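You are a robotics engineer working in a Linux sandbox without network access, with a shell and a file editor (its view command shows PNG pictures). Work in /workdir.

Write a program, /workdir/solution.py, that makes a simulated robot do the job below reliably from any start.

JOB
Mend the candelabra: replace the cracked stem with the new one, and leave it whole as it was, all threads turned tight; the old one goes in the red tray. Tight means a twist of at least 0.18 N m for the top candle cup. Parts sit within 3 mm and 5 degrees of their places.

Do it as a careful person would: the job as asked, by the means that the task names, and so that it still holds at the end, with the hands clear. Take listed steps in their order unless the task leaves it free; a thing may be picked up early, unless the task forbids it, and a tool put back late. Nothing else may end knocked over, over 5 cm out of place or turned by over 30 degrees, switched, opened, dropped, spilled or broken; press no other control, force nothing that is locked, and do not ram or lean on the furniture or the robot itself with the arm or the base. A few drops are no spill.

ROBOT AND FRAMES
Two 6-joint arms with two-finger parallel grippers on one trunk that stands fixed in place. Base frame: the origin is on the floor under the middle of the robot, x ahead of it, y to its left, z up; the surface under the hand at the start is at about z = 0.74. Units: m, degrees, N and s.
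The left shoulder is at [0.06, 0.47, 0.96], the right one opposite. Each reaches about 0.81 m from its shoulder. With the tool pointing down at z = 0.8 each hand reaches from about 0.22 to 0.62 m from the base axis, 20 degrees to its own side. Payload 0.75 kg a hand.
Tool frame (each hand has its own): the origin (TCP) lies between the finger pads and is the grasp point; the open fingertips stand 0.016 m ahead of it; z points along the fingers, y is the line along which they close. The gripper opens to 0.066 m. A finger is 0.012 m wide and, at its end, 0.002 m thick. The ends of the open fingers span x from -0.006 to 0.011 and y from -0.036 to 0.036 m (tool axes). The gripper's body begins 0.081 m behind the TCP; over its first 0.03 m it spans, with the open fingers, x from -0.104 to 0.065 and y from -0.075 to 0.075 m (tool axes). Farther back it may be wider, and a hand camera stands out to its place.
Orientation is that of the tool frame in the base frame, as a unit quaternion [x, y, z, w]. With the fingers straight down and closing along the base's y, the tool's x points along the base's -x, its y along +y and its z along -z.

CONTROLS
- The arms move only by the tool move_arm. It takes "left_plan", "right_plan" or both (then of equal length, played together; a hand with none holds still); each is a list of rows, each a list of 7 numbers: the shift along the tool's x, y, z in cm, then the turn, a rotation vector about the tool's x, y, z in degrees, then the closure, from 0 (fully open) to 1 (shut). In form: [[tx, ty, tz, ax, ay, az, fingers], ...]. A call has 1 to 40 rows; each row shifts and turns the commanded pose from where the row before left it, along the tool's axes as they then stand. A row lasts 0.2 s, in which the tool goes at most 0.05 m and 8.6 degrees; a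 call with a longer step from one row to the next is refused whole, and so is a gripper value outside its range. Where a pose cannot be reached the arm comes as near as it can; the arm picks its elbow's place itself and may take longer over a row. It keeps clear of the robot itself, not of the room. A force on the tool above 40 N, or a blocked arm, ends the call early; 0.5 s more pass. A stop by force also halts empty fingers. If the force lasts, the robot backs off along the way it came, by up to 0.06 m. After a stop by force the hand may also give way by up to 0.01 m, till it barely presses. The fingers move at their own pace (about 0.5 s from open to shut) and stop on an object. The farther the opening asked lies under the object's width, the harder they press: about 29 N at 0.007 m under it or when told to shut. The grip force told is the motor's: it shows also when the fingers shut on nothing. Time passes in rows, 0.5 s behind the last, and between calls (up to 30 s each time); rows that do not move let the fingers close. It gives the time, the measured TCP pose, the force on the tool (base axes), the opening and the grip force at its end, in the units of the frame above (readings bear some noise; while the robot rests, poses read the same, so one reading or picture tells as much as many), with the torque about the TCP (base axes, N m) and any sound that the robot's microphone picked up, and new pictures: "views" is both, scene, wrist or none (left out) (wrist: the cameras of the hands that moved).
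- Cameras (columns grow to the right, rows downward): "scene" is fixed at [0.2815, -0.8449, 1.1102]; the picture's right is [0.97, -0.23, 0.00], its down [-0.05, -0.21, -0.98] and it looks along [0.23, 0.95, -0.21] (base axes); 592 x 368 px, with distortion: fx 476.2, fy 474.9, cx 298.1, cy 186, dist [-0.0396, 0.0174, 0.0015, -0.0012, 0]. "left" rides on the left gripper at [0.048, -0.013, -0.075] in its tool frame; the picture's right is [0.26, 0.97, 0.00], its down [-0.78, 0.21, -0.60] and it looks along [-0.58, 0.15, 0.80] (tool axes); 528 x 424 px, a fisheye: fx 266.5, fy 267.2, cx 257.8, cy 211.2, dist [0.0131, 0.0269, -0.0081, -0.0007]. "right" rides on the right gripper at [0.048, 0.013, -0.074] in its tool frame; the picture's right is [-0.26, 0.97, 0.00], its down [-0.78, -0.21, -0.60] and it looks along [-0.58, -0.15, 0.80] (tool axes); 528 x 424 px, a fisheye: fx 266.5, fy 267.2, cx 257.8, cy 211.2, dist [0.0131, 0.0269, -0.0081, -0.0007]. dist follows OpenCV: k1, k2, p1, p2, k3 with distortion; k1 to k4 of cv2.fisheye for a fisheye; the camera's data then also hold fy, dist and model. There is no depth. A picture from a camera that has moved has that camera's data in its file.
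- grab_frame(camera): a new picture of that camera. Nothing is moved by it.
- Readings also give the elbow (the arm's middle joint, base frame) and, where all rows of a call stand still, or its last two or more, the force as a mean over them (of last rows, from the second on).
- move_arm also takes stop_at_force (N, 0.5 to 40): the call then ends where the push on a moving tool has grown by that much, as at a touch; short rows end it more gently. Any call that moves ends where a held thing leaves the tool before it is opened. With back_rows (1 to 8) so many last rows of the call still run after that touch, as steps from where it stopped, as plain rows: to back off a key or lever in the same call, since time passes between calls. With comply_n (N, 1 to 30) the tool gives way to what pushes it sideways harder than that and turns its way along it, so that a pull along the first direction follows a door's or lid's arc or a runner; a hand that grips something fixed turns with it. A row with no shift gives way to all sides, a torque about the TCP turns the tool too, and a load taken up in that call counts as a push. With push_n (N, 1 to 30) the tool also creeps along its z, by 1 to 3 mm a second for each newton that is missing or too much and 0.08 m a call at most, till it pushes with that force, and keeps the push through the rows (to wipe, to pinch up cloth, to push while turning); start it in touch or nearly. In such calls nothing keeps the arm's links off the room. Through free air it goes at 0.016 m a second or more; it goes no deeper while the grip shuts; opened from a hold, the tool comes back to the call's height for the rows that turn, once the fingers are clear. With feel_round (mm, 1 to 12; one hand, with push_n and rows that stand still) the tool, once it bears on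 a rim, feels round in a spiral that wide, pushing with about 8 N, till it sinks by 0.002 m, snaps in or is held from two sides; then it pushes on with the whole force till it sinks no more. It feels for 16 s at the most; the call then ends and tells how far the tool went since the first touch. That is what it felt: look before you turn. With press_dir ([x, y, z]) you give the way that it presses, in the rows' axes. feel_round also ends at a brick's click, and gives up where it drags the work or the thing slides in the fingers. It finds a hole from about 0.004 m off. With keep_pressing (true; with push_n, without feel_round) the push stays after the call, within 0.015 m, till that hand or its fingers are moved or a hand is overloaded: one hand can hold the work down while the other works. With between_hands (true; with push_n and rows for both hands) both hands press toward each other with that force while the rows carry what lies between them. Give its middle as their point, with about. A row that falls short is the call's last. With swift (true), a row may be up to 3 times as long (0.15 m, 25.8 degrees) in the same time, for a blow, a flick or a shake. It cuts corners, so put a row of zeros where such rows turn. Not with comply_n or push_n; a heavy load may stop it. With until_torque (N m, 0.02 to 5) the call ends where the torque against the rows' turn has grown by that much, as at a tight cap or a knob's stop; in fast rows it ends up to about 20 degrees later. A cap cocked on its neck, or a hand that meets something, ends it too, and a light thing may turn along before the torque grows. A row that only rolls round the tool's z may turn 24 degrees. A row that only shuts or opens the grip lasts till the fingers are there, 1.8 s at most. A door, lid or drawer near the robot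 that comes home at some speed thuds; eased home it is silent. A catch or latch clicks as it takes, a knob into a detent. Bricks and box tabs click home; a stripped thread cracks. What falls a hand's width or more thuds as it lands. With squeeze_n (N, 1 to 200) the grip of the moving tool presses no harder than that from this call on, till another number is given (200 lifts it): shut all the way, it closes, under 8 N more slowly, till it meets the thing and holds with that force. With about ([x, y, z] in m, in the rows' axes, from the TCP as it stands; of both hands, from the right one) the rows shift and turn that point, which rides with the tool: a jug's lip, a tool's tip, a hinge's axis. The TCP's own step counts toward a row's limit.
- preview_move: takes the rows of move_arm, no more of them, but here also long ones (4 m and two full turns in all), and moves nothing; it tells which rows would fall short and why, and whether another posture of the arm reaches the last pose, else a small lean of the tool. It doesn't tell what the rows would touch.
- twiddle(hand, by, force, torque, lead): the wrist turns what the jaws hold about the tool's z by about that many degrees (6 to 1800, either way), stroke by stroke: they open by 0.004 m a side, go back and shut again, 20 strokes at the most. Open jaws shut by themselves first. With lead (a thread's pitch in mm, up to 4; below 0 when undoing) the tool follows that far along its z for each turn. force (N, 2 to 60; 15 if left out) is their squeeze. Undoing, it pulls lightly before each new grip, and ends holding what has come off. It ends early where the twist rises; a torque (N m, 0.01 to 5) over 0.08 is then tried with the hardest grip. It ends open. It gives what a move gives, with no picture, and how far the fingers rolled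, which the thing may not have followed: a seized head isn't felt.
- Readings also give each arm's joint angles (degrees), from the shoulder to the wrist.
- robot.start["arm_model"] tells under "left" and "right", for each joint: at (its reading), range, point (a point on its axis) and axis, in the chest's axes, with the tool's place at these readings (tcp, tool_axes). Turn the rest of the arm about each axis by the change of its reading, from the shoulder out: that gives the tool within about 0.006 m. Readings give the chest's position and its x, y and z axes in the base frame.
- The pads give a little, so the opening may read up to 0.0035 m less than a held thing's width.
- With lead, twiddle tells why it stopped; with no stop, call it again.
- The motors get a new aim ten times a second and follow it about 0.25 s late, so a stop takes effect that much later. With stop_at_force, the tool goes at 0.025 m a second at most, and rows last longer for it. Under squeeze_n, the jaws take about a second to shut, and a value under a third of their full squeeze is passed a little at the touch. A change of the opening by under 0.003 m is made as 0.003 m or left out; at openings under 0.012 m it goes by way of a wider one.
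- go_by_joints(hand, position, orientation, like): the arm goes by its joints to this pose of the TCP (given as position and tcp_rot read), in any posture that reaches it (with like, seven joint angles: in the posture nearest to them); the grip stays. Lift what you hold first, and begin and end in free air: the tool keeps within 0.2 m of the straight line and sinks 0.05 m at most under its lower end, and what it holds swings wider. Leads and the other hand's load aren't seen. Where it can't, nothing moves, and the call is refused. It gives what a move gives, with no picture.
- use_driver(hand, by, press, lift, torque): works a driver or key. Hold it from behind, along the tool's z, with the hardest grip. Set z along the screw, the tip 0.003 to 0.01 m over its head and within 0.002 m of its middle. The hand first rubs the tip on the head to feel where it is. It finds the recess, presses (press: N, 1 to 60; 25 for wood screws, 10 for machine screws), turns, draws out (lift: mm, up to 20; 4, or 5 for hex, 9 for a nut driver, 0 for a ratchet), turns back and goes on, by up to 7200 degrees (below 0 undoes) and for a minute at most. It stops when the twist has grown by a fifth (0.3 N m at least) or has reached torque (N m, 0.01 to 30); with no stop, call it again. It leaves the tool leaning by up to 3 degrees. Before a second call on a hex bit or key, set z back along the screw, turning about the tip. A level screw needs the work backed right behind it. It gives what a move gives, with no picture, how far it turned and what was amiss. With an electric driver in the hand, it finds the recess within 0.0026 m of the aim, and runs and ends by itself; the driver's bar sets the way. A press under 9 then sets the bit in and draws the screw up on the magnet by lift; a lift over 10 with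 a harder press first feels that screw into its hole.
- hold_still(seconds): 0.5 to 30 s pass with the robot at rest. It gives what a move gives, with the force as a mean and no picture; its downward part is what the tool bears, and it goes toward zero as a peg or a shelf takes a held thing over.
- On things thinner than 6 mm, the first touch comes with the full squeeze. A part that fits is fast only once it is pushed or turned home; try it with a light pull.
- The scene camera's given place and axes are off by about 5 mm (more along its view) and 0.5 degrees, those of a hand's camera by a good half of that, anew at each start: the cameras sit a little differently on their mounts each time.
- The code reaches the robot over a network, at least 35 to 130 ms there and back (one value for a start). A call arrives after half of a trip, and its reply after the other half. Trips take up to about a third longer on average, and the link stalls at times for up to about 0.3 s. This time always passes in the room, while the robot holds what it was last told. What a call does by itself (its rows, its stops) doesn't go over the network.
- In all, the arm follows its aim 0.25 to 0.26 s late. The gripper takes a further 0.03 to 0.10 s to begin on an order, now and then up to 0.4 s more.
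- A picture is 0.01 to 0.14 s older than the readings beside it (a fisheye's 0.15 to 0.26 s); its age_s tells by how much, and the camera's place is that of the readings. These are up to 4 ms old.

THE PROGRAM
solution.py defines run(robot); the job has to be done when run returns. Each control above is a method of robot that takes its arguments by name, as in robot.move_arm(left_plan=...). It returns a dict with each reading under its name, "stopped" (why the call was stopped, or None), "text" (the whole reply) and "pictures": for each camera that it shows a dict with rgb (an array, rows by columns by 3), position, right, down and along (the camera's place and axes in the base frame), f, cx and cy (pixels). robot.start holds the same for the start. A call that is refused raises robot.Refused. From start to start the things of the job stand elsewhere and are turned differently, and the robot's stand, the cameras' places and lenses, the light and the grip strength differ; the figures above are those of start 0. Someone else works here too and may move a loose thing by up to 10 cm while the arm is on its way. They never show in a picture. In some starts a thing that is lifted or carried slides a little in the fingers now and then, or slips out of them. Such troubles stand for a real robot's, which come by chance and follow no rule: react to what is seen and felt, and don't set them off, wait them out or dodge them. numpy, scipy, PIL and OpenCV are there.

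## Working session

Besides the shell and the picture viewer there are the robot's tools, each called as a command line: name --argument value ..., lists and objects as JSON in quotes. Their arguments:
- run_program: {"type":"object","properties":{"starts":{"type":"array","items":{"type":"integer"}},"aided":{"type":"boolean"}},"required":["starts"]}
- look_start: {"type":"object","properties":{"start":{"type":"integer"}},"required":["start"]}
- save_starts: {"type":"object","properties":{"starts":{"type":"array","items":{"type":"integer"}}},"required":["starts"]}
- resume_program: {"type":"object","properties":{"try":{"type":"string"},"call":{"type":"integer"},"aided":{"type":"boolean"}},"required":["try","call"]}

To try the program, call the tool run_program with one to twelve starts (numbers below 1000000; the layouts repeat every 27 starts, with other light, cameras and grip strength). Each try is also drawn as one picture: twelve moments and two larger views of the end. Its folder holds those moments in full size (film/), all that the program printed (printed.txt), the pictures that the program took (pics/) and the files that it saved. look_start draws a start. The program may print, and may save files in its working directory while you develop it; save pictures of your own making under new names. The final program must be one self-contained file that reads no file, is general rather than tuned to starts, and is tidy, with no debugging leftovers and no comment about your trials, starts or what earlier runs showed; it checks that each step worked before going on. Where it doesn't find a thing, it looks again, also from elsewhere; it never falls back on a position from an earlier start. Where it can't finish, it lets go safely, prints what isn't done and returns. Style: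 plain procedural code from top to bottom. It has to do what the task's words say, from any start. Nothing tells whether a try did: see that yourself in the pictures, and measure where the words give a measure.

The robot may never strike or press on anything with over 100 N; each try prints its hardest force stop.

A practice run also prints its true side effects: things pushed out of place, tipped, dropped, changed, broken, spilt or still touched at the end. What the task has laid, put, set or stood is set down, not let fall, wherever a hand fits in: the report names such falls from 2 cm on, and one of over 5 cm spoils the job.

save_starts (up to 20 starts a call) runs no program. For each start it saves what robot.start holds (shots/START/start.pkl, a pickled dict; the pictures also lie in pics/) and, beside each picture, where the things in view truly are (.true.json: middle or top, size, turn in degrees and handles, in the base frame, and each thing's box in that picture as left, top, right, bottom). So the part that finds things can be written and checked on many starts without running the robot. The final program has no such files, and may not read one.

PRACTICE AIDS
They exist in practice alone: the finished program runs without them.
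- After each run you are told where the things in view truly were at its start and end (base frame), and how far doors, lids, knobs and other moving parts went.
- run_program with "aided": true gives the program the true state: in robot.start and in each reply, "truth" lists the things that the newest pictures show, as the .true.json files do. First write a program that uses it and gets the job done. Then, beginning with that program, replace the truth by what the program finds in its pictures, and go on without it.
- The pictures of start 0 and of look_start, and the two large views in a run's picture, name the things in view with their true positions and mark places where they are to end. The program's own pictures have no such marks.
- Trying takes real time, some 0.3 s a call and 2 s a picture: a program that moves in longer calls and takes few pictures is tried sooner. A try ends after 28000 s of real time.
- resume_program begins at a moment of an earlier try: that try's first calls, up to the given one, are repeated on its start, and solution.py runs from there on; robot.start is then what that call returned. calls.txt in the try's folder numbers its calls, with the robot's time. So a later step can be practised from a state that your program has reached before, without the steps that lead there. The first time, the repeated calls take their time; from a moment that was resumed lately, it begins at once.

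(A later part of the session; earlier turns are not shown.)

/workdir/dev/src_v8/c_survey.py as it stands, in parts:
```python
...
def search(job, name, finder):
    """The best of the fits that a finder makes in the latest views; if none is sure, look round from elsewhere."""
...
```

```bash
cd /workdir && sed -n '440,533p' runs/039_start204/calls.txt | awk '{printf "%s:%s:%s  ", $1,$2,substr($4,1,4)}'; echo; ls runs/039_start204/pics | grep png | tail -32 | tr '\n' ' '; cat dev/wrap.py | head -120; cat dev/build.sh
```

```text
440:818.3:move  441:819.4:move  442:820.4:move  443:820.4:grab  444:822.0:move  445:823.2:move  446:824.3:move  447:830.0:move  448:830.1:grab  449:831.8:move  450:834.8:move  451:834.8:grab  452:836.1:move  453:837.3:move  454:838.4:move  455:839.9:move  456:842.7:move  457:848.0:move  458:848.0:grab  459:854.3:move  460:855.9:move  461:855.9:grab  462:857.4:move  463:858.6:move  464:859.8:move  465:860.9:move  466:862.1:move  467:863.3:move  468:863.3:grab  469:865.1:move  470:869.1:move  471:872.0:move  472:873.6:move  473:877.1:move  474:877.1:grab  475:883.7:move  476:885.1:move  477:885.1:grab  478:886.7:move  479:887.9:move  480:889.1:move  481:890.2:move  482:891.4:move  483:892.5:move  484:892.6:grab  485:894.4:move  486:898.4:move  487:901.3:move  488:902.9:move  489:905.5:move  490:906.2:go_b  491:907.0:move  492:908.1:move  493:910.8:move  494:914.3:move  495:915.1:go_b  496:915.8:move  497:917.0:move  498:919.8:move  499:920.6:go_b  500:921.3:move  501:922.5:move  502:924.2:move  503:925.0:go_b  504:925.7:move  505:926.9:move  506:929.0:move  507:929.8:go_b  508:930.6:move  509:931.7:move  510:933.8:move  511:934.6:go_b  512:935.4:move  513:936.5:move  514:939.8:move  515:940.6:go_b  516:941.3:move  517:942.5:move  518:944.2:move  519:945.0:go_b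  520:945.9:move  521:947.1:move  522:950.8:move  523:951.6:go_b  524:952.3:move  525:953.5:move  526:957.2:move  527:957.3:grab  528:960.4:move  529:961.2:go_b  530:961.9:move  531:963.1:move  532:964.9:move  533:965.6:go_b  
407_left.png 409_left.png 413_left.png 418_left.png 421_right.png 428_right.png 436_left.png 438_left.png 441_left.png 448_left.png 459_left.png 461_left.png 463_left.png 466_left.png 468_left.png 470_right.png 472_right.png 474_right.png 476_left.png 478_left.png 480_left.png 483_left.png 490_left.png 496_left.png 499_left.png 506_left.png 509_right.png 516_right.png 523_left.png 526_right.png 533_right.png 577_left.png 

# ======== dev wrapper: logging and replay
import sys as _sys, pickle as _pk, time as _time, traceback as _tb
import tempfile as _tf; _SPILL = _tf.TemporaryFile(dir='.')
class _Stop(BaseException): pass
class _Robot:
    def __init__(self, robot, replay=None, upto=0):
        self._r = robot; self.log = []; self.n = 0; self.truth = {}; self.upto = upto
        self.old = _pk.load(open('/workdir/runs/%s/log.pkl' % replay, 'rb')) if replay else None
        self.start = self.old[0][2] if replay else _pk.load(open('/workdir/runs/%s/log.pkl' % SNAP[0], 'rb'))[0][2] if SNAP else dict(robot.start)
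        self.log.append(('start', {}, self.start)); self.last = self.start
        self.Refused = robot.Refused if robot else type('Refused', (Exception,), {})
    def __getattr__(self, name):
        def call(**kw):
            if self.n < self.upto and self.n + 1 < len(self.old):
                nm, k, r = self.old[self.n + 1]
                if nm != name or [a for a in k if 'plan' in a] != [a for a in kw if 'plan' in a] or k.get('camera') != kw.get('camera'):
                    print('REPLAY MISMATCH at', self.n + 1, nm, name); raise _Stop()
            elif self._r is None: raise _Stop()
            else:
                r = dict(getattr(self._r, name)(**kw))
                for p in r.get('pictures', {}).values():
                    at = _SPILL.tell(); _SPILL.write(p['rgb'].tobytes()); _SPILL.flush()
                    p['rgb'] = np.asarray(np.memmap(_SPILL, p['rgb'].dtype, 'r', at, p['rgb'].shape)); _SPILL.seek(0, 2)
            self.n += 1; self.log.append((name, kw, r))
            if 'time_s' in r: self.last = r
            if r.get('truth') and name == 'grab_frame':
                ch = []
                for t in r['truth']:
                    o = self.truth.get(t['name']); self.truth[t['name']] = t
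                    if o and 'centre' in t and 'yaw' in t and (o['centre'], o['yaw'], o.get('tilt')) != (t['centre'], t['yaw'], t.get('tilt')): ch.append('%s %d %d %d y%d t%d' % (t['name'].replace('new stem', 'new').split()[-1], *np.round(np.array(t['centre'])*1000), t['yaw'], t.get('tilt') or 0))
                if ch: say('TRUTH', '; '.join(ch))
            extra = [l for l in r['text'].split('\n') if 'out of reach' in l or not l.startswith(('left', 'right', 'time_s', 'chest', 'taken'))]
            if r.get('stopped') or extra: say('!!', r.get('stopped'), extra)
            return r
        return call
def say(*a):
    print('[%d %.0fs]' % (_R.n, _R.last['time_s']), *a)
def mm(v): return (np.asarray(v)*1000).round(1)
def dg(v): return (np.asarray(v)/DEG).round(2)
def _hook(name, fn):
    if name not in globals(): return
    orig = globals()[name]
    def f(*a, **k):
        r = orig(*a, **k); fn(r, *a, **k); return r
    globals()[name] = f
_FITS = []
def _on_refine(r, v, shape, pos, rot, slack, blockers=(), *a, **k):
    if _sys._getframe(2).f_code.co_name == 'polished': return
    _FITS.append((_R.n, [(v.picture['rgb'], outline(v, placed(shape, r.pos, r.rot), blockers).pixels)]))
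    say('  fit#%d' % (len(_FITS)-1), v.arm.name[0], '%s%d' % (shape[0].colour, len(shape)), mm(r.pos), 'tilt', dg(r.rot[:2, 2]).round(1), 'yaw %.0f sc %.2f sup %.2f n %d' % (bearing(r.rot[:, 0])/DEG, r.score, r.support, r.count))
_hook('refine', _on_refine)
_hook('follow', lambda r, arm, path, *a, **k: say('    mv', arm.name[0], len(path)-1, mm(arm.pos), 'err', mm(arm.pos-chain(arm, path[-1])[0]), 'q', dg(arm.q[3:]).round(0), 'F', arm.force.round(1), 'gap', mm(arm.gap)))
_hook('reset_aim', lambda r, arm: say('ANCHOR', arm.name[0], _R.log[-1][0], 'moved', dg(arm.q + arm.offset - arm.posture)))
_hook('set_gap', lambda r, arm, gap, *a, **k: say('    gap', arm.name[0], mm(gap), '->', mm(arm.gap), mm(arm.pos)))
_hook('calibrate_joints', lambda r, arms, views, *a: say('calib', r, [dg(a.offset) for a in arms]))
def _on_send(r, arm, aims, **k):
    e = _R.log[-1][2]
    if 'aim' in e: arm.aim = e['aim']
    else: e['aim'] = arm.aim.copy()
_hook('send', _on_send)
_hook('roll_to', lambda r, arm, *a, **k: say('    roll', dg(arm.q[5]), 'lag', dg(arm.aim[5]-arm.q[5]), mm(arm.pos), 'F', arm.force.round(1), 'Tr %.2f' % -(arm.torque @ arm.rot[:, 2]), 'gap', mm(arm.gap)))
_hook('watched_offset', lambda r, job: say('OFFSET', job.left.held.name, mm(r[0]), 'across %.1f' % mm(r[0] @ r[1]), 'own', mm(job.foot + ROD_HEIGHT * UP - held_pose(job.left)[0])))
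_hook('comes_up', lambda r, arm: say('COMES', r))
_hook('wrench', lambda r, *a: say('WRENCH', r.round(2)))
_hook('out_of_place', lambda r, j, v, t: r and say('MISSING', t.name))
_hook('plan_places', lambda r, job: say('PLAN foot', mm(job.foot)[:2], 'relay', mm(job.relay)[:2], [(p.name[:4], int(p.astray), mm(p.place)[:2].astype(int).tolist()) for p in job.parts if hasattr(p, 'place')]))
_hook('note_pose', lambda r, job, p, fit: say('FOUND', p.name, mm(middle_of(p)).round(), 'axis', p.rot[:, 2].round(2), 'mounted', p.mounted, 'sc %.2f' % fit.score))
_hook('lying_near', lambda r, views, p, place, b: say('  LYING', p.name, mm(place).round(), '->', mm(r.pos + p.height * r.rot[:, 2]).round(), r.rot[:, 2].round(2), 'sc %.2f' % r.score))
_hook('best_grip', lambda g, job, p, *a: say('GRIP', p.name, g.arm.name, 'z', g.rot[:, 2].round(2), 'y', g.rot[:, 1].round(2), 'q', dg(joints_for(g.arm, p.pos + p.rot @ g.spot, g.rot)).round(), 'effort %.1f crowd %.1f' % (g.effort/MM, crowding(job, [g.balls], p)[0]/MM), {k: round(float(v), 2) for k, v in vars(carrying(p, p.rot[:, 2] @ g.rot)).items()}))
_hook('free_spot', lambda r, job, arm, near: say('SPOT', arm.name, mm(r)[:2], 'wanted', mm(near)[:2]))
_hook('best_place', lambda r, job, p, m: say('  margin %d' % mm(np.min(m, axis=0).max())))
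_hook('check_hold', lambda r, job, arm, v: say('  HOLD', mm(arm.held.hold.pos), 'pitch %.1f side %.1f' % (np.arctan2(-arm.held.hold.rot[2, 2], -arm.held.hold.rot[0, 2])/DEG, arm.held.hold.rot[1, 2]/DEG)))
_SNAPS = {}; _K = [0]; _persist = persist; _BASE = [0]
def persist(job, step, *a):
    k = _K[0]; _K[0] += 1
    if SNAP and k < SNAP[1]: return
    if SNAP and k == SNAP[1]:
        _BASE[0], old = _pk.load(open('/workdir/runs/%s/snaps.pkl' % SNAP[0], 'rb'))[k]; old = _pk.loads(old)
        for name, v in vars(old).items():
            if name in ('left', 'right'): v.robot = _R; vars(getattr(job, name)).update(vars(v))
            elif hasattr(v, 'mounted'): vars(getattr(job, name)).update({x: y for x, y in vars(v).items() if x in ('pos', 'rot', 'mounted', 'place', 'astray', 'faced') or not hasattr(getattr(job, name), x)})
            elif name == 'views':
                job.views = []
                for n, q, gap, pic in v:
                    w = as_view(getattr(job, n), pic); w.q, w.gap = q, gap; place_camera(w); job.views.append(w)
            elif name not in ('parts', 'touched'): setattr(job, name, v)
    views = getattr(job, 'views', []); job.views = [(v.arm.name, v.q, v.gap, v.picture) for v in views[:1]]
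    job.left.robot = job.right.robot = None; _SNAPS[k] = (_BASE[0] + _R.n, _pk.dumps(job)); job.left.robot = job.right.robot = _R; job.views = views
    say('STEP', k, 'call', _SNAPS[k][0], step.__name__, [getattr(x, 'name', '') for x in a])
    if k == UNTIL: raise _Stop()
    return _persist(job, step, *a)
_run = run
def run(robot, replay=()):
    global _R
    np.set_printoptions(suppress=True, precision=3, linewidth=220)
    _R = _Robot(robot, *replay); t0 = _time.time(); out = _sys.stdout
    if robot: _sys.stdout = open('out.txt', 'w', buffering=1)
    try: _run(_R)
    except _Stop: pass
    except Exception: out.write(_tb.format_exc()[-500:])
    finally:
        _sys.stdout = out
        if robot:
            _pk.dump(_R.log, open('log.pkl', 'wb')); _pk.dump(_SNAPS, open('snaps.pkl', 'wb')); open('snap.txt', 'w').write(' '.join(map(str, SNAP)))
            idx = {id(p['rgb']): (i, c) for i, e in enumerate(_R.log) for c, p in e[2].get('pictures', {}).items()}
            _pk.dump([(n, [(idx.get(id(im), im), px) for im, px in vs]) for n, vs in _FITS], open('fits.pkl', 'wb'))
            print(''.join([l for l in open('out.txt') if not l.startswith('[')][-3:])[-400:], 'real %.0f s cpu %.0f' % (_time.time()-t0, _time.process_time()))
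#!/bin/bash
# usage: [X=extra.py] [UNTIL=step] build.sh [snap_run step]   (prints the call number to resume from)
cd /workdir
cat src/*.py $X > solution.py
if [ -n "$1" ]; then R=$(basename runs/$1*); echo "SNAP = ('$R', $2)" >> solution.py; python3 -c "import pickle;print('$R', pickle.load(open('runs/$R/snaps.pkl','rb'))[$2][0])"; else echo "SNAP = ()" >> solution.py; fi
echo "UNTIL = ${UNTIL:-None}" >> solution.py
cat dev/wrap.py >> solution.py
python3 -m py_compile solution.py
```

```bash
cd /workdir && sed -n 1,250p src/d_handle.py
```

```text
# ---------------------------------------------------------------- picking up and setting down

STAND_OFF = 60 * MM
OFF_ROD = ROD_HEIGHT + 15 * MM


def go_up(arm):
    if arm.pos[2] < TRAVEL_HEIGHT - 10 * MM:
        glide(arm, *pose_for(arm, at_height(arm.pos, TRAVEL_HEIGHT), tool_axes(arm)))


def travel(arm, pos, rot):
    """Go up, over everything on the table, and down to a pose, drawing a held part off the rod first."""
    legs = []
    if arm.held and arm.held.mounted:
        legs.append((*lifted_pose(arm, OFF_ROD), GENTLE))
        arm.held.mounted = False
    if norm((pos - arm.pos) * FLAT) > 30 * MM or norm(turn_of(rot @ arm.rot.T)) > 30 * DEG:
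        if arm.pos[2] < TRAVEL_HEIGHT - 10 * MM:
            legs.append((*pose_for(arm, at_height(arm.pos, TRAVEL_HEIGHT), tool_axes(arm)), BRISK))
        if pos[2] < TRAVEL_HEIGHT - 10 * MM:
            legs.append((*pose_for(arm, at_height(pos, TRAVEL_HEIGHT), rot), BRISK))
    try:
        glide_through(arm, legs + [(pos, rot, 25 * MM)])
    except FellShort:
        go_up(arm)
        glide(arm, *pose_for(arm, at_height(pos, TRAVEL_HEIGHT), rot))
        glide(arm, pos, rot, 25 * MM)


def sight(job, view, part, span, twist):
    """Locate a part that rests on the table or sits on the rod, and note where it is."""
    pos, rots, rise, enough = part.pos, [turn @ part.rot for turn in turns(part, twist)], 6 * MM, GOOD_FIT
    if part.mounted:
        pos = job.foot + part.seat * UP
    if part.mounted and part is job.cup:  # the pan under it has the clearer outline
        if not sight(job, view, job.pan, span, 15 * DEG):
            return False
        pos, span, rise, enough = job.pan.pos + (part.seat - job.pan.seat + 2 * MM) * UP, 4 * MM, 9 * MM, 0.45
    shape, lean = (part.shape + part.marks, 4 * DEG) if toppled(part) else (part.shape, 1 * DEG)
    fit = locate(view, shape, pos, rots, span, rise, lean, surroundings(job, part))
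    if fit.score < enough:
        return False
    part.pos = fit.pos
    if part.period or toppled(part):
        part.rot = fit.rot if toppled(part) else rot_z(bearing(fit.rot[:, 0]))
    if part.mounted and part is not job.cup:
        job.foot = at_height(part.pos, np.clip(part.pos[2] - part.seat, TABLE - 4 * MM, TABLE + 4 * MM))
    return True


def grip_pose(arm, part, pitch, back=0.0):
    """The TCP pose for gripping an upright part where it is, or some way back along the fingers."""
    askew = wrapped(bearing(part.pos - arm.shoulder) - bearing(part.rot[:, 0]), np.pi)
    place = part.pos + part.height * UP
    return pose_for(arm, place, facing(arm, place, pitch, askew * (part.shape is ARMS)), part.pad + back * UP)


def reach_for(job, arm, part, pitch):
    """Bring the open fingers round an upright part."""
    if part.mounted:
        part.pos = job.foot + part.seat * UP
    job.touched, part.spot, arm.closure = part, part.height * UP, 0.0
    travel(arm, *grip_pose(arm, part, pitch, STAND_OFF))
    if not sight(job, look(arm), part, 14 * MM, 45 * DEG):
        raise Setback("the %s is not where it was" % part.name)
    glide(arm, *grip_pose(arm, part, pitch, 0.6 * STAND_OFF), step=0.01)
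    glide(arm, *grip_pose(arm, part, pitch, 1 * MM), step=0.008)
    centre_on(job, arm, part, 1.5 * MM)


def centre_on(job, arm, part, height_within):
    if not sight(job, look(arm), part, 7 * MM, 5 * DEG):
        raise Setback("the %s is not between the fingers" % part.name)
    settle(arm, part.pos + part.rot @ part.spot - arm.rot @ part.pad, 1.2 * MM, height_within, tries=3)


def close_on(arm, part, squeeze=200):
    if part.faced is None:
        part.faced = bearing(part.rot[:, 0])
    arm.held = None
    set_gap(arm, 0, squeeze)
    if abs(arm.gap - part.width) > 5 * MM:
        raise Setback("the fingers did not close on the %s" % part.name)
    arm.held, part.gap = part, arm.gap
    spot, rot = (part.pos + part.rot @ part.spot - arm.pos) @ arm.rot * (1, 0, 1), arm.rot.T @ part.rot
    part.hold = Record(pos=spot - rot @ part.spot, rot=rot)


def held_pose(arm):
    return arm.pos + arm.rot @ arm.held.hold.pos, arm.rot @ arm.held.hold.rot


def check_hold(job, arm, view):
    """Measure how the held part sits in the fingers, even if it has slid or tilted. Returns whether it was made out."""
    part, (pos, rot), others = arm.held, held_pose(arm), surroundings(job, arm.held)
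    rots = [rot @ turn for turn in turns(part, 10 * DEG)]
    fit = locate(view, part.shape, pos, rots, 5 * MM, 5 * MM, 0.05 * DEG, others)
    if fit.score < 0.65:
        slid = locate(view, part.shape, pos - 12 * MM * UP, rots, 9 * MM, 16 * MM, 0.05 * DEG, others)
        fit = slid if slid.score > fit.score + 0.05 else fit
    if fit.score < 0.65:
        middle = fit.pos + part.height * rot[:, 2]
        rots = [turned(angle * DEG * arm.rot[:, 1]) @ rot for angle in range(-30, 31, 6)]
        tilted = best_fit(locate(view, part.shape, middle - part.height * rot[:, 2], [rot], 6 * MM, 6 * MM, 3 * DEG, others)
                          for rot in rots)
        fit = tilted if tilted.score > fit.score + 0.1 else fit
    if fit.score >= GOOD_FIT:
        part.hold = Record(pos=(fit.pos - view.tcp) @ view.tool, rot=view.tool.T @ fit.rot)
    return fit.score >= GOOD_FIT


def carrying(part, axis):
    """How to put down a part whose axis lies so in the tool frame.

    Gives the hand's pitch, the part's remaining tilt, and how many more grips it takes if the part has to be laid on its side.
    """
    lowest = (22 if part.shape is STEM else 36) * DEG
    for regrips, tilt in enumerate((0, -PLUMB, PLUMB)):
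        wanted = SLANTED + wrapped(np.arctan2(-axis[2], -axis[0]) + tilt - SLANTED, np.pi if part.reversible else 2 * np.pi)
        pitch = np.clip(wanted, lowest, 92 * DEG)
        if abs(wanted - pitch) < 11 * DEG:
            return Record(pitch=pitch, tilt=abs(wanted - pitch), regrips=regrips)
    return Record(pitch=STEEP, tilt=0.0, regrips=4)


def carry_pose(arm, pos):
    """The TCP pose that has the held part resting at pos, upright if it can be."""
    part, hold = arm.held, arm.held.hold
    rot = facing(arm, pos, carrying(part, hold.rot[:, 2]).pitch)
    return pose_for(arm, pos + depth_of(part.shape, rot @ hold.rot) * UP, rot, hold.pos)


def open_on(arm):
    """Open the fingers round the held part, and note where it is left."""
    part, (pos, rot) = arm.held, held_pose(arm)
    part.pos, part.rot = part.pos if part.mounted else at_height(pos, TABLE), rot_z(bearing(rot[:, 0]))
    arm.held = None
    set_gap(arm, part.width + 16 * MM)


def let_go(arm):
    open_on(arm)
    glide(arm, *pose_for(arm, arm.pos - 45 * MM * arm.rot[:, 2], tool_axes(arm)), step=0.012)


def lifted_pose(arm, height):
    """The TCP pose that has the held part raised until its bottom is at a height above the table."""
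    return pose_for(arm, at_height(held_pose(arm)[0], TABLE + height), tool_axes(arm), arm.held.hold.pos)


def take(job, arm, part, pitch):
    """Grip an upright part, and ease it off the table if it stands there."""
    reach_for(job, arm, part, pitch)
    close_on(arm, part)
    if not part.mounted:
        glide(arm, *lifted_pose(arm, 30 * MM), GENTLE)


def set_down(job, arm, place):
    """Put the held part down at a place."""
    travel(arm, *carry_pose(arm, place + 45 * MM * UP))
    check_hold(job, arm, look(arm))
    lower_to(arm, place, 0.015)
    let_go(arm)


def lower_to(arm, place, step):
    glide(arm, *carry_pose(arm, place + 10 * MM * UP), step=step)
    glide(arm, *carry_pose(arm, place - 2 * MM * UP), step=0.003, learn=False)


def swivel(arm, angle, sink=0.0):
    """Turn the held part about its own upright axis."""
    middle, path = held_pose(arm)[0], [posture_now(arm)]
    for share in np.linspace(0, 1, int(abs(angle) / (6 * DEG)) + 2)[1:]:
        turn = rot_z(share * angle)
        path.append(joints_near(arm, middle + turn @ (arm.pos - middle) - share * sink * UP, turn @ arm.rot, path[-1]))
    follow(arm, path, learn=False)


def turn_on_rod(job, part, direction):
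    """With the open fingers round a part, turn it on the rod until it faces in a direction."""
    close_on(job.left, part)
    swivel(job.left, wrapped(direction - bearing(part.rot[:, 0]), part.period))
    open_on(job.left)


# ---------------------------------------------------------------- parts that are in the way or have toppled

def handholds(part):
    """Spots at which a part can be gripped, each with a line for the fingers to close along, in its own frame."""
    if part.shape is not ARMS:
        return [(part.height * UP, heading(angle * DEG)) for angle in range(0, 360, 15)]
    if toppled(part):
        return [(np.array([x, 0, 36]) * MM, heading(angle * DEG)) for x in (-76, 76) for angle in (0, 180)]
    return [(part.height * UP, heading(angle * DEG)) for angle in (90, 270)]


def best_grip(job, part, arms, like=None):
    """The grip on a loose part that has the most room and rights it soonest; if tool axes are given, one like them."""
    leans = (0, -18, 18, -28, 28, -38, 38) if toppled(part) else (-18,) if part.shape is ARMS else (-18, -28, -38)
    opening, grips = min(OPENING, part.width + 20 * MM), []
    for arm, (spot, line), lean in product(arms, handholds(part), leans):
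        across = part.rot @ line
        down = unit(across[2] * across - UP)
        rot = np.column_stack([np.cross(across, down), across, down]) @ rot_y(lean * DEG)
        way_in = [part.pos + part.rot @ spot - rot @ (part.pad + back * UP) for back in (0, STAND_OFF)]
        if abs(across[2]) > 0.6 or not all(in_reach(arm, pos, rot) for pos in way_in):
            continue
        if in_reach(arm, *pose_for(arm, at_height(way_in[1], TRAVEL_HEIGHT), rot)):
            after = carrying(part, part.rot[:, 2] @ rot)
            usual = facing(arm, part.pos, STEEP) if like is None else like
            effort = (6 * after.regrips + 15 * after.tilt + 4 * abs(across[2]) + 3 * (arm is job.right)
                      + norm(turn_of(rot @ usual.T)) * (1 if like is None else 8))
            grips.append(Record(arm=arm, spot=spot, rot=rot, opening=opening, effort=effort * MM,
                                balls=np.vstack([hand_balls(arm, pos, rot, opening) for pos in way_in])))
    if not grips:
        raise GiveUp("the %s is out of reach" % part.name)
    return grips[np.argmin(crowding(job, [grip.balls for grip in grips], part) + [grip.effort for grip in grips])]


def approach_pose(part, grip, back):
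    return pose_for(grip.arm, part.pos + part.rot @ grip.spot, grip.rot, part.pad + back * UP)


def pick_up(job, part):
    """Take a loose part from whichever side there is room, with either hand. Returns the arm that holds it."""
    grip = best_grip(job, part, (job.left, job.right))
    arm, job.touched = grip.arm, part
    if arm is job.right:
        stand_back(job.left)
    arm.closure = 1 - grip.opening / OPENING
    travel(arm, *approach_pose(part, grip, STAND_OFF))
    view = look(arm)
    if toppled(part):
        support = at_height(middle_of(part), part.pos[2] - depth_of(part.shape, part.rot))
        note_pose(job, part, lying_near(job.views + [view], part, support, surroundings(job, part)))
    if part.mounted or not sight(job, view, part, 14 * MM, 10 * DEG):
        raise Setback("the %s is not where it was" % part.name)
    grip = best_grip(job, part, [arm], grip.rot)
    part.spot = grip.spot
    travel(arm, *approach_pose(part, grip, 0.8 * STAND_OFF))
    glide(arm, *approach_pose(part, grip, 1 * MM), step=0.008)
    centre_on(job, arm, part, 1.5 * MM)
    close_on(arm, part)
    glide(arm, *approach_pose(part, grip, STAND_OFF), GENTLE)
    return arm
```

```bash
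cd /workdir && sed -n 60,338p src/a_arm.py
```

```text
def heading(angle):
    return np.array([np.cos(angle), np.sin(angle), 0.0])


def bearing(v):
    return np.arctan2(v[1], v[0])


def wrapped(angle, period=2 * np.pi):
    return (angle + period / 2) % period - period / 2


def at_height(pos, z):
    return np.array([pos[0], pos[1], z])


# ---------------------------------------------------------------- kinematics

UPPER_ARM = np.array([0.0596, 0.0, 0.30])
FOREARM = 0.30
HAND = 0.1997
WRIST_NEAREST, WRIST_FARTHEST = 0.13, 0.584
JOINTS = [0, 1, 3, 4, 5, 6]
JOINT_SIGNS = {"left": np.array([-1, 1, 1, -1, 1, -1]), "right": np.ones(6)}


def chain(arm, q):
    """TCP pose at joint angles q, and a point on and the direction of each joint axis."""
    upper = rot_z(q[0]) @ rot_y(q[1])
    elbow = arm.shoulder + upper @ UPPER_ARM
    fore = upper @ rot_y(q[2] - np.pi / 2) @ rot_x(q[3])
    wrist = elbow + FOREARM * fore[:, 0]
    hand = fore @ rot_y(q[4]) @ rot_x(q[5])
    points = np.array([arm.shoulder, arm.shoulder, elbow, wrist, wrist, wrist])
    axes = np.array([UP, upper[:, 1], upper[:, 1], fore[:, 0], fore[:, 1], hand[:, 0]])
    return wrist + HAND * hand[:, 0], hand @ rot_y(np.pi / 2), points, axes


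def joints_near(arm, pos, rot, seed, damping=0.008, rounds=3):
    """Joint angles near the seed for a TCP pose, by damped least squares."""
    q = seed.copy()
    weight = np.array([1, 1, 1, 0.12, 0.12, 0.12])
    for _ in range(rounds):
        tcp, axes_now, points, axes = chain(arm, q)
        slope = np.hstack([np.cross(axes, tcp - points), axes]) * weight
        miss = np.r_[pos - tcp, turn_of(rot @ axes_now.T)] * weight
        q += np.linalg.solve(slope @ slope.T + damping ** 2 * np.eye(6), slope @ miss + damping ** 2 * (seed - q))
    return q


def joints_for(arm, pos, rot):
    """Elbow-up joint angles for a TCP pose."""
    wrist = pos - HAND * rot[:, 2] - arm.shoulder
    span, upper, bend = norm(wrist), norm(UPPER_ARM), np.arctan2(UPPER_ARM[0], UPPER_ARM[2])
    at_shoulder = np.arccos(np.clip((upper ** 2 + span ** 2 - FOREARM ** 2) / (2 * upper * span), -1, 1))
    at_elbow = np.arccos(np.clip((upper ** 2 + FOREARM ** 2 - span ** 2) / (2 * upper * FOREARM), -1, 1))
    shoulder = np.pi / 2 - bend - np.arcsin(wrist[2] / span) - at_shoulder
    elbow = np.pi + bend - at_elbow
    rest = (rot_z(bearing(wrist)) @ rot_y(shoulder + elbow - np.pi / 2)).T @ rot @ rot_y(-np.pi / 2)
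    usual = 0.4 * arm.posture[3]
    twist = usual + wrapped(np.arctan2(rest[1, 0], -rest[2, 0]) - usual, np.pi)
    rest = rot_x(twist).T @ rest
    return np.array([bearing(wrist), shoulder, elbow, twist,
                     np.arctan2(-rest[2, 0], rest[0, 0]), np.arctan2(-rest[1, 2], rest[1, 1])])


def facing(arm, pos, pitch, roll=0.0):
    """Tool axes that point away from the shoulder and pitch below level."""
    return rot_z(bearing(pos - arm.shoulder)) @ rot_y(np.pi / 2 + pitch) @ rot_z(roll)


def in_reach(arm, pos, rot):
    """Whether the arm can take a TCP pose with its joints well within their ranges."""
    q, wrist = joints_for(arm, pos, rot), pos - HAND * rot[:, 2] - arm.shoulder
    wrist_fits = abs(q[3]) < min(70 * DEG, 15 * DEG + 3 * abs(q[4])) and q[4] < 115 * DEG and abs(q[5]) < 165 * DEG
    return wrist_fits and wrist @ unit((pos - arm.shoulder) * FLAT) >= WRIST_NEAREST and norm(wrist) <= WRIST_FARTHEST


def pose_for(arm, place, rot, point=np.zeros(3)):
    """The TCP pose that puts a point of the tool frame at a place, leaning the tool if the reach demands it."""
    outward = unit((place - arm.shoulder) * FLAT)
    for lean in sorted(np.linspace(-60, 60, 601) * DEG, key=abs):
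        leant = turned(lean * np.cross(outward, UP)) @ rot
        wrist = place - leant @ (point + HAND * UP) - arm.shoulder
        if wrist @ outward >= WRIST_NEAREST and norm(wrist) <= WRIST_FARTHEST:
            return place - leant @ point, leant
    raise GiveUp("a place is out of the %s arm's reach" % arm.name)


# ---------------------------------------------------------------- moving

OPENING = 0.066
TRAVEL_HEIGHT = 1.0
GENTLE, BRISK = 6 * MM, 35 * MM  # the way gone in a row
SAG = 1.55 * DEG  # of a joint, for each metre of lever
STIFFNESS = np.array([43, 265, 227, 78, 37, 10.4])  # of the joints, in N m for each radian


def read_pose(reply, name):
    return np.array(reply[name + "_position"]), Rotation.from_quat(reply[name + "_tcp_rot"]).as_matrix()


def new_arm(robot, name):
    """What is known of one arm; the joint offsets and the camera's mount are calibrated later."""
    start, picture = robot.start, robot.start["pictures"][name]
    pos, rot = read_pose(start, name)
    camera = Rotation.from_matrix(np.column_stack([picture[k] for k in ("right", "down", "along")])).as_matrix()
    arm = Record(robot=robot, name=name, offset=np.zeros(6), closure=0.0, held=None,
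                 shoulder=np.add(start["arm_model"][name]["point"][1], start["chest position"]),
                 eye=rot.T @ (picture["position"] - pos), eye_rot=rot.T @ camera)
    take_readings(arm, start)
    reset_aim(arm)
    return arm


def take_readings(arm, reply):
    """Update the joint readings and the corrected TCP pose of an arm."""
    coarse = np.array(reply[arm.name + "_joint angles"])[JOINTS] * JOINT_SIGNS[arm.name] * DEG
    arm.q = joints_near(arm, *read_pose(reply, arm.name), coarse, damping=0.15, rounds=1)
    arm.pos, arm.rot = chain(arm, arm.q + arm.offset)[:2]
    arm.gap = reply[arm.name + "_finger_gap"]
    arm.force = np.array(reply.get(arm.name + "_mean force", reply[arm.name + "_force"]))
    arm.torque = np.array(reply[arm.name + "_torque"])


def reset_aim(arm):
    """Rows count from the commanded pose; make that known by commanding the pose that just holds the arm where it is."""
    arm.posture, arm.trim = arm.q + arm.offset, np.zeros((2, 6))
    arm.aim = arm.q + friction_lead(arm, arm.posture, np.zeros(6))
    pos, rot = chain(arm, arm.aim)[:2]
    like = np.insert(arm.aim * JOINT_SIGNS[arm.name] / DEG, 2, 0)
    with suppress(arm.robot.Refused):
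        take_readings(arm, arm.robot.go_by_joints(hand=arm.name, position=pos.tolist(), like=like.tolist(),
                                                  orientation=Rotation.from_matrix(rot).as_quat().tolist()))


def rows_between(arm, before, aim):
    """The rows that take the commanded pose from one set of joint aims to the next."""
    (pos, rot), (new_pos, new_rot) = chain(arm, before)[:2], chain(arm, aim)[:2]
    row = np.r_[100 * rot.T @ (new_pos - pos), turn_of(rot.T @ new_rot) / DEG, arm.closure].round(5)
    if norm(row[:3]) > 4.9 or norm(row[3:6]) > (23.5 if np.array_equal(before[:5], aim[:5]) else 8.5):
        return rows_between(arm, before, (before + aim) / 2) + rows_between(arm, (before + aim) / 2, aim)
    return [row.tolist()]


def send(arm, aims, **options):
    """Play joint aims with move_arm, and make sure that the arm got through with what it holds.

    Returns whether a torque limit among the options ended the move.
    """
    rows = [row for before, aim in zip([arm.aim, *aims], aims) for row in rows_between(arm, before, aim)]
    for first in range(0, len(rows), 40):
        reply = arm.robot.move_arm(**{arm.name + "_plan": rows[first:first + 40]}, **options)
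        arm.aim = aims[-1]
        take_readings(arm, reply)
        stop, short = reply["stopped"] or "", "out of reach" in reply["text"]
        if stop or short:
            reset_aim(arm)
            break
    if arm.held and (arm.gap < 0.6 * arm.held.width or ("left the tool" in stop and not arm.held.mounted)):
        lost, arm.held = arm.held, None
        raise Setback("the %s slipped out" % lost.name)
    if arm.held and arm.gap < arm.held.gap - 3 * MM:
        arm.held.gap = arm.gap
        raise Setback("the %s slid in the fingers" % arm.held.name)
    if short:
        raise FellShort("the %s arm fell short" % arm.name)
    if stop and "torque" not in stop and "left the tool" not in stop:
        raise Setback("the %s arm was %s" % (arm.name, stop))
    return "torque" in stop


def friction_lead(arm, q, way):
    """How far each joint's aim must be ahead to move it the given way (+1, -1, or 0 to rest)."""
    tcp, _, points, axes = chain(arm, q)
    elbow, wrist, tip = (np.array([points[2], points[3], tcp]) - arm.shoulder) @ heading(q[0])
    lever = 0.75 * wrist + 0.25 * tip
    band = np.array([0.14, 1.7 * lever + 0.5 * elbow, 0.24 + 0.9 * (lever - elbow), 0.08, 0.05 + 1.7 * abs(tip - wrist), 0.1]) * DEG
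    sag = np.cross(axes, tcp - points) @ UP * SAG
    return sag + way * band + (1 + way) / 2 * arm.trim[0] + (1 - way) / 2 * arm.trim[1]


def follow(arm, *paths, learn=True):
    """Follow lists of true joint angles in one go, leading each joint by its friction, then let the joints rest."""
    aims = []
    for path in paths:
        moves = np.ptp(path, axis=0) > 0.04 * DEG
        for before, q in zip(path, path[1:]):
            way = np.sign(q - before) * moves
            aims.append(q - arm.offset + friction_lead(arm, q, way))
    aims += [aims[-1], path[-1] - arm.offset + friction_lead(arm, path[-1], 0 * way)]
    if min(path[0][4], path[-1][4]) < 10 * DEG and max(path[0][4], path[-1][4]) > -10 * DEG and len(path) > 3:
        aims += aims[-1:] * 4  # the hand sways for a while after the wrist has passed through straight
    arm.posture = path[-1]
    send(arm, aims)
    if learn:
        miss = np.clip(path[-1] - posture_now(arm), -0.6 * DEG, 0.6 * DEG)
        arm.trim = np.clip(arm.trim + miss * moves * (0.35 + 0.25 * np.array([way, -way])), -1.5 * DEG, 1.5 * DEG)


def posture_now(arm):
    return joints_near(arm, arm.pos, arm.rot, arm.posture)


def tool_axes(arm):
    return chain(arm, arm.posture)[1]


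def path_between(arm, first, start, start_rot, pos, rot, step):
    """Joint angles, from first on, that take the TCP from one pose to another, at most step apart."""
    sweep = wrapped(bearing(pos - arm.shoulder) - bearing(start - arm.shoulder))
    turn = norm(turn_of(rot @ start_rot.T))
    last = joints_for(arm, pos, rot)
    if turn < 5 * DEG and max(abs(first[4]), abs(last[4])) < 45 * DEG and abs(first[3]) < 25 * DEG:
        last = joints_near(arm, pos, rot, np.r_[last[:3], first[3], last[4], first[5]])
    count = int(max(norm(pos - start) / step, turn / (6 * DEG), abs(last - first).max() / (7 * DEG))) + 1
    path = [first]
    for share in np.arange(1, count + 1) / count:
        seed = first + share * (last - first)
        between = (1 - share) * (start - arm.shoulder) + share * rot_z(-sweep) @ (pos - arm.shoulder)
        axes = rot_z(share * sweep) @ start_rot
        axes = turned(share * turn_of(rot @ (rot_z(sweep) @ start_rot).T)) @ axes if turn < 5 * DEG else chain(arm, seed)[1]
        path.append(joints_near(arm, arm.shoulder + rot_z(share * sweep) @ between, axes, seed))
    return path


def glide_through(arm, legs, learn=True):
    """Move the TCP through poses without a stop; a leg is a position, tool axes and the longest step on the way there."""
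    paths, first, start = [], posture_now(arm), (arm.pos, tool_axes(arm))
    for leg in legs:
        paths.append(path_between(arm, first, *start, *leg))
        first, start = paths[-1][-1], leg[:2]
    follow(arm, *paths, learn=learn)


def glide(arm, pos, rot, step=BRISK, learn=True, tries=3):
    """Move the TCP to a pose."""
    try:
        glide_through(arm, [(pos, rot, step)], learn)
    except FellShort:
        if tries > 1:
            glide(arm, pos, rot, step, learn, tries - 1)
        elif norm(pos - arm.pos) > 25 * MM:
            raise


def nudge(arm, shift, learn=True):
    """Shift the TCP a little with the three big joints; the wrist helps only where the arm is almost stretched."""
    first = posture_now(arm)
    share = np.array([1, 1, 1, 0, 0.5 * (first[2] < 55 * DEG), 0])
    tcp, _, points, axes = chain(arm, first)
    slope = np.cross(axes, tcp - points) * share[:, None]
    change = share * np.linalg.solve(slope @ slope.T + 1e-4 * np.eye(6), slope @ shift)
    first = np.where(share, first, arm.posture)
    follow(arm, [first, first + change], learn=learn)


def settle(arm, pos, within, height_within=2 * MM, tries=5):
    """Nudge the TCP until it reads close enough to pos."""
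    for _ in range(tries):
        miss = pos - arm.pos
        if norm(miss * FLAT) < within and abs(miss[2]) < height_within:
            return
        nudge(arm, miss)


def give(arm, force):
    """How far the joints' aims must be shifted for the hand to pull straight up with a force."""
    tcp, _, points, axes = chain(arm, arm.posture)
    return force * (np.cross(axes, tcp - points) @ UP) / STIFFNESS


def set_gap(arm, gap, squeeze=200):
    arm.closure = float(np.clip(1 - gap / OPENING, 0, 1))
    send(arm, [arm.aim], squeeze_n=squeeze)
```

```bash
cd /workdir && python3 - <<'E'
from PIL import Image
d='runs/039_start204/pics/'
names=['506_left','509_right','516_right','523_left','526_right','533_right']
im=Image.new('RGB',(528*3,424*2))
for i,n in enumerate(names): im.paste(Image.open(d+n+'.png'),((i%3)*528,(i//3)*424))
im.save('dev/m.png')
E
```

```text
(no output)
```

View /workdir/dev/m.png

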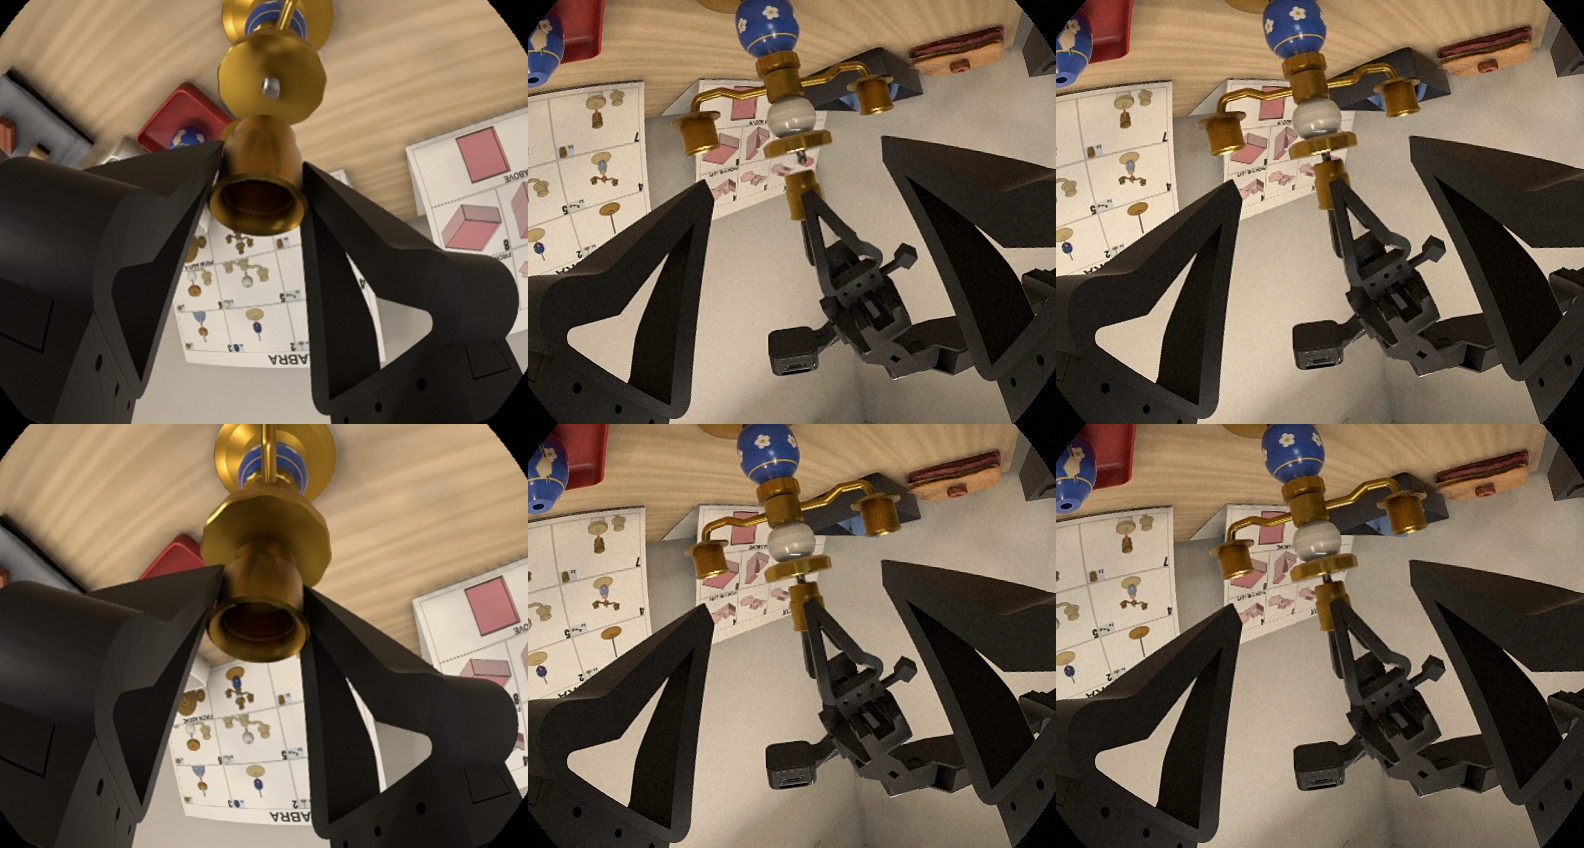

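```bash
cd /workdir && cat > dev/pull.py <<'E'
import re,glob,sys
rows=[]
for f in sorted(sum([glob.glob('runs/%s_*/out.txt'%r) for r in sys.argv[1:]],[])):
    L=[re.sub(r'\s+',' ',l).replace('[ ','[') for l in open(f)]
    step=None
    for i,l in enumerate(L):
        m=re.search(r'STEP (\d+)',l)
        if m: step=int(m.group(1))
        if 'COMES' in l:
            res='True' in l
            mv=[x for x in L[max(0,i-8):i] if re.search(r' (mv|gap|roll) ',x)]
            def pos(x):
                return [float(v) for v in re.findall(r'\[([-\d\. ]+)\]',x.split(']',1)[1])[0].split()]
            def F(x):
                m=re.search(r'F \[([-\d\. ]+)\]',x); return float(m.group(1).split()[2]) if m else float('nan')
            a,b=(mv[-2],mv[-1]) if res else (mv[-3],mv[-2])
            rows.append((step,res,pos(b)[2]-pos(a)[2],F(b),f.split('/')[1]))
for step in sorted({r[0] for r in rows}):
    for res in (False,True):
        R=sorted([r for r in rows if r[0]==step and r[1]==res],key=lambda r:r[2])
        if R: print(step,res,len(R),'dz',' '.join('%.1f'%r[2] for r in R)); print('     F',' '.join('%.0f'%r[3] for r in R)); print('    ',R[0][4],R[-1][4])
E
python3 dev/pull.py 035 036 037 038
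```

```text
2 False 12 dz -0.3 0.0 0.0 0.0 0.0 0.1 0.1 0.1 0.2 0.3 0.3 0.4
     F -7 -10 -1 -1 -4 -3 -0 -4 -6 -10 -11 -12
     035_start121 036_start111
2 True 40 dz 4.5 5.4 5.8 5.9 6.3 6.4 6.6 6.8 6.9 6.9 7.0 7.2 7.2 7.7 7.9 8.1 8.2 8.2 8.6 8.7 8.7 8.8 8.8 8.9 9.1 9.1 9.2 9.3 9.4 9.4 9.5 10.0 10.0 10.7 10.9 11.2 11.9 12.5 13.2 17.2
     F -2 -0 0 -0 1 -2 -1 1 -1 -0 1 1 1 0 -1 1 -1 0 -1 -1 1 -0 -1 -2 -0 0 -0 -0 1 0 -2 1 -1 1 -0 -1 0 1 1 -0
     036_start152 035_start107
13 False 40 dz -0.3 -0.1 -0.1 0.0 0.0 0.0 0.0 0.1 0.2 0.2 0.2 0.2 0.2 0.2 0.3 0.3 0.3 0.3 0.3 0.3 0.4 0.4 0.4 0.4 0.5 0.5 0.5 0.6 0.6 0.6 0.6 0.6 0.7 0.9 1.0 1.4 1.6 2.3 2.3 2.4
     F -5 -10 -10 -8 -10 -11 -12 -9 -11 -0 -11 -10 -9 -9 -9 -8 -14 -9 -12 -4 -13 -8 -11 -15 -5 -8 -12 -11 -10 -6 -14 -14 -8 -10 -9 -13 -12 -15 -13 -12
     038_start167 035_start42
13 True 1 dz 13.4
     F -0
     036_start144 036_start144
```

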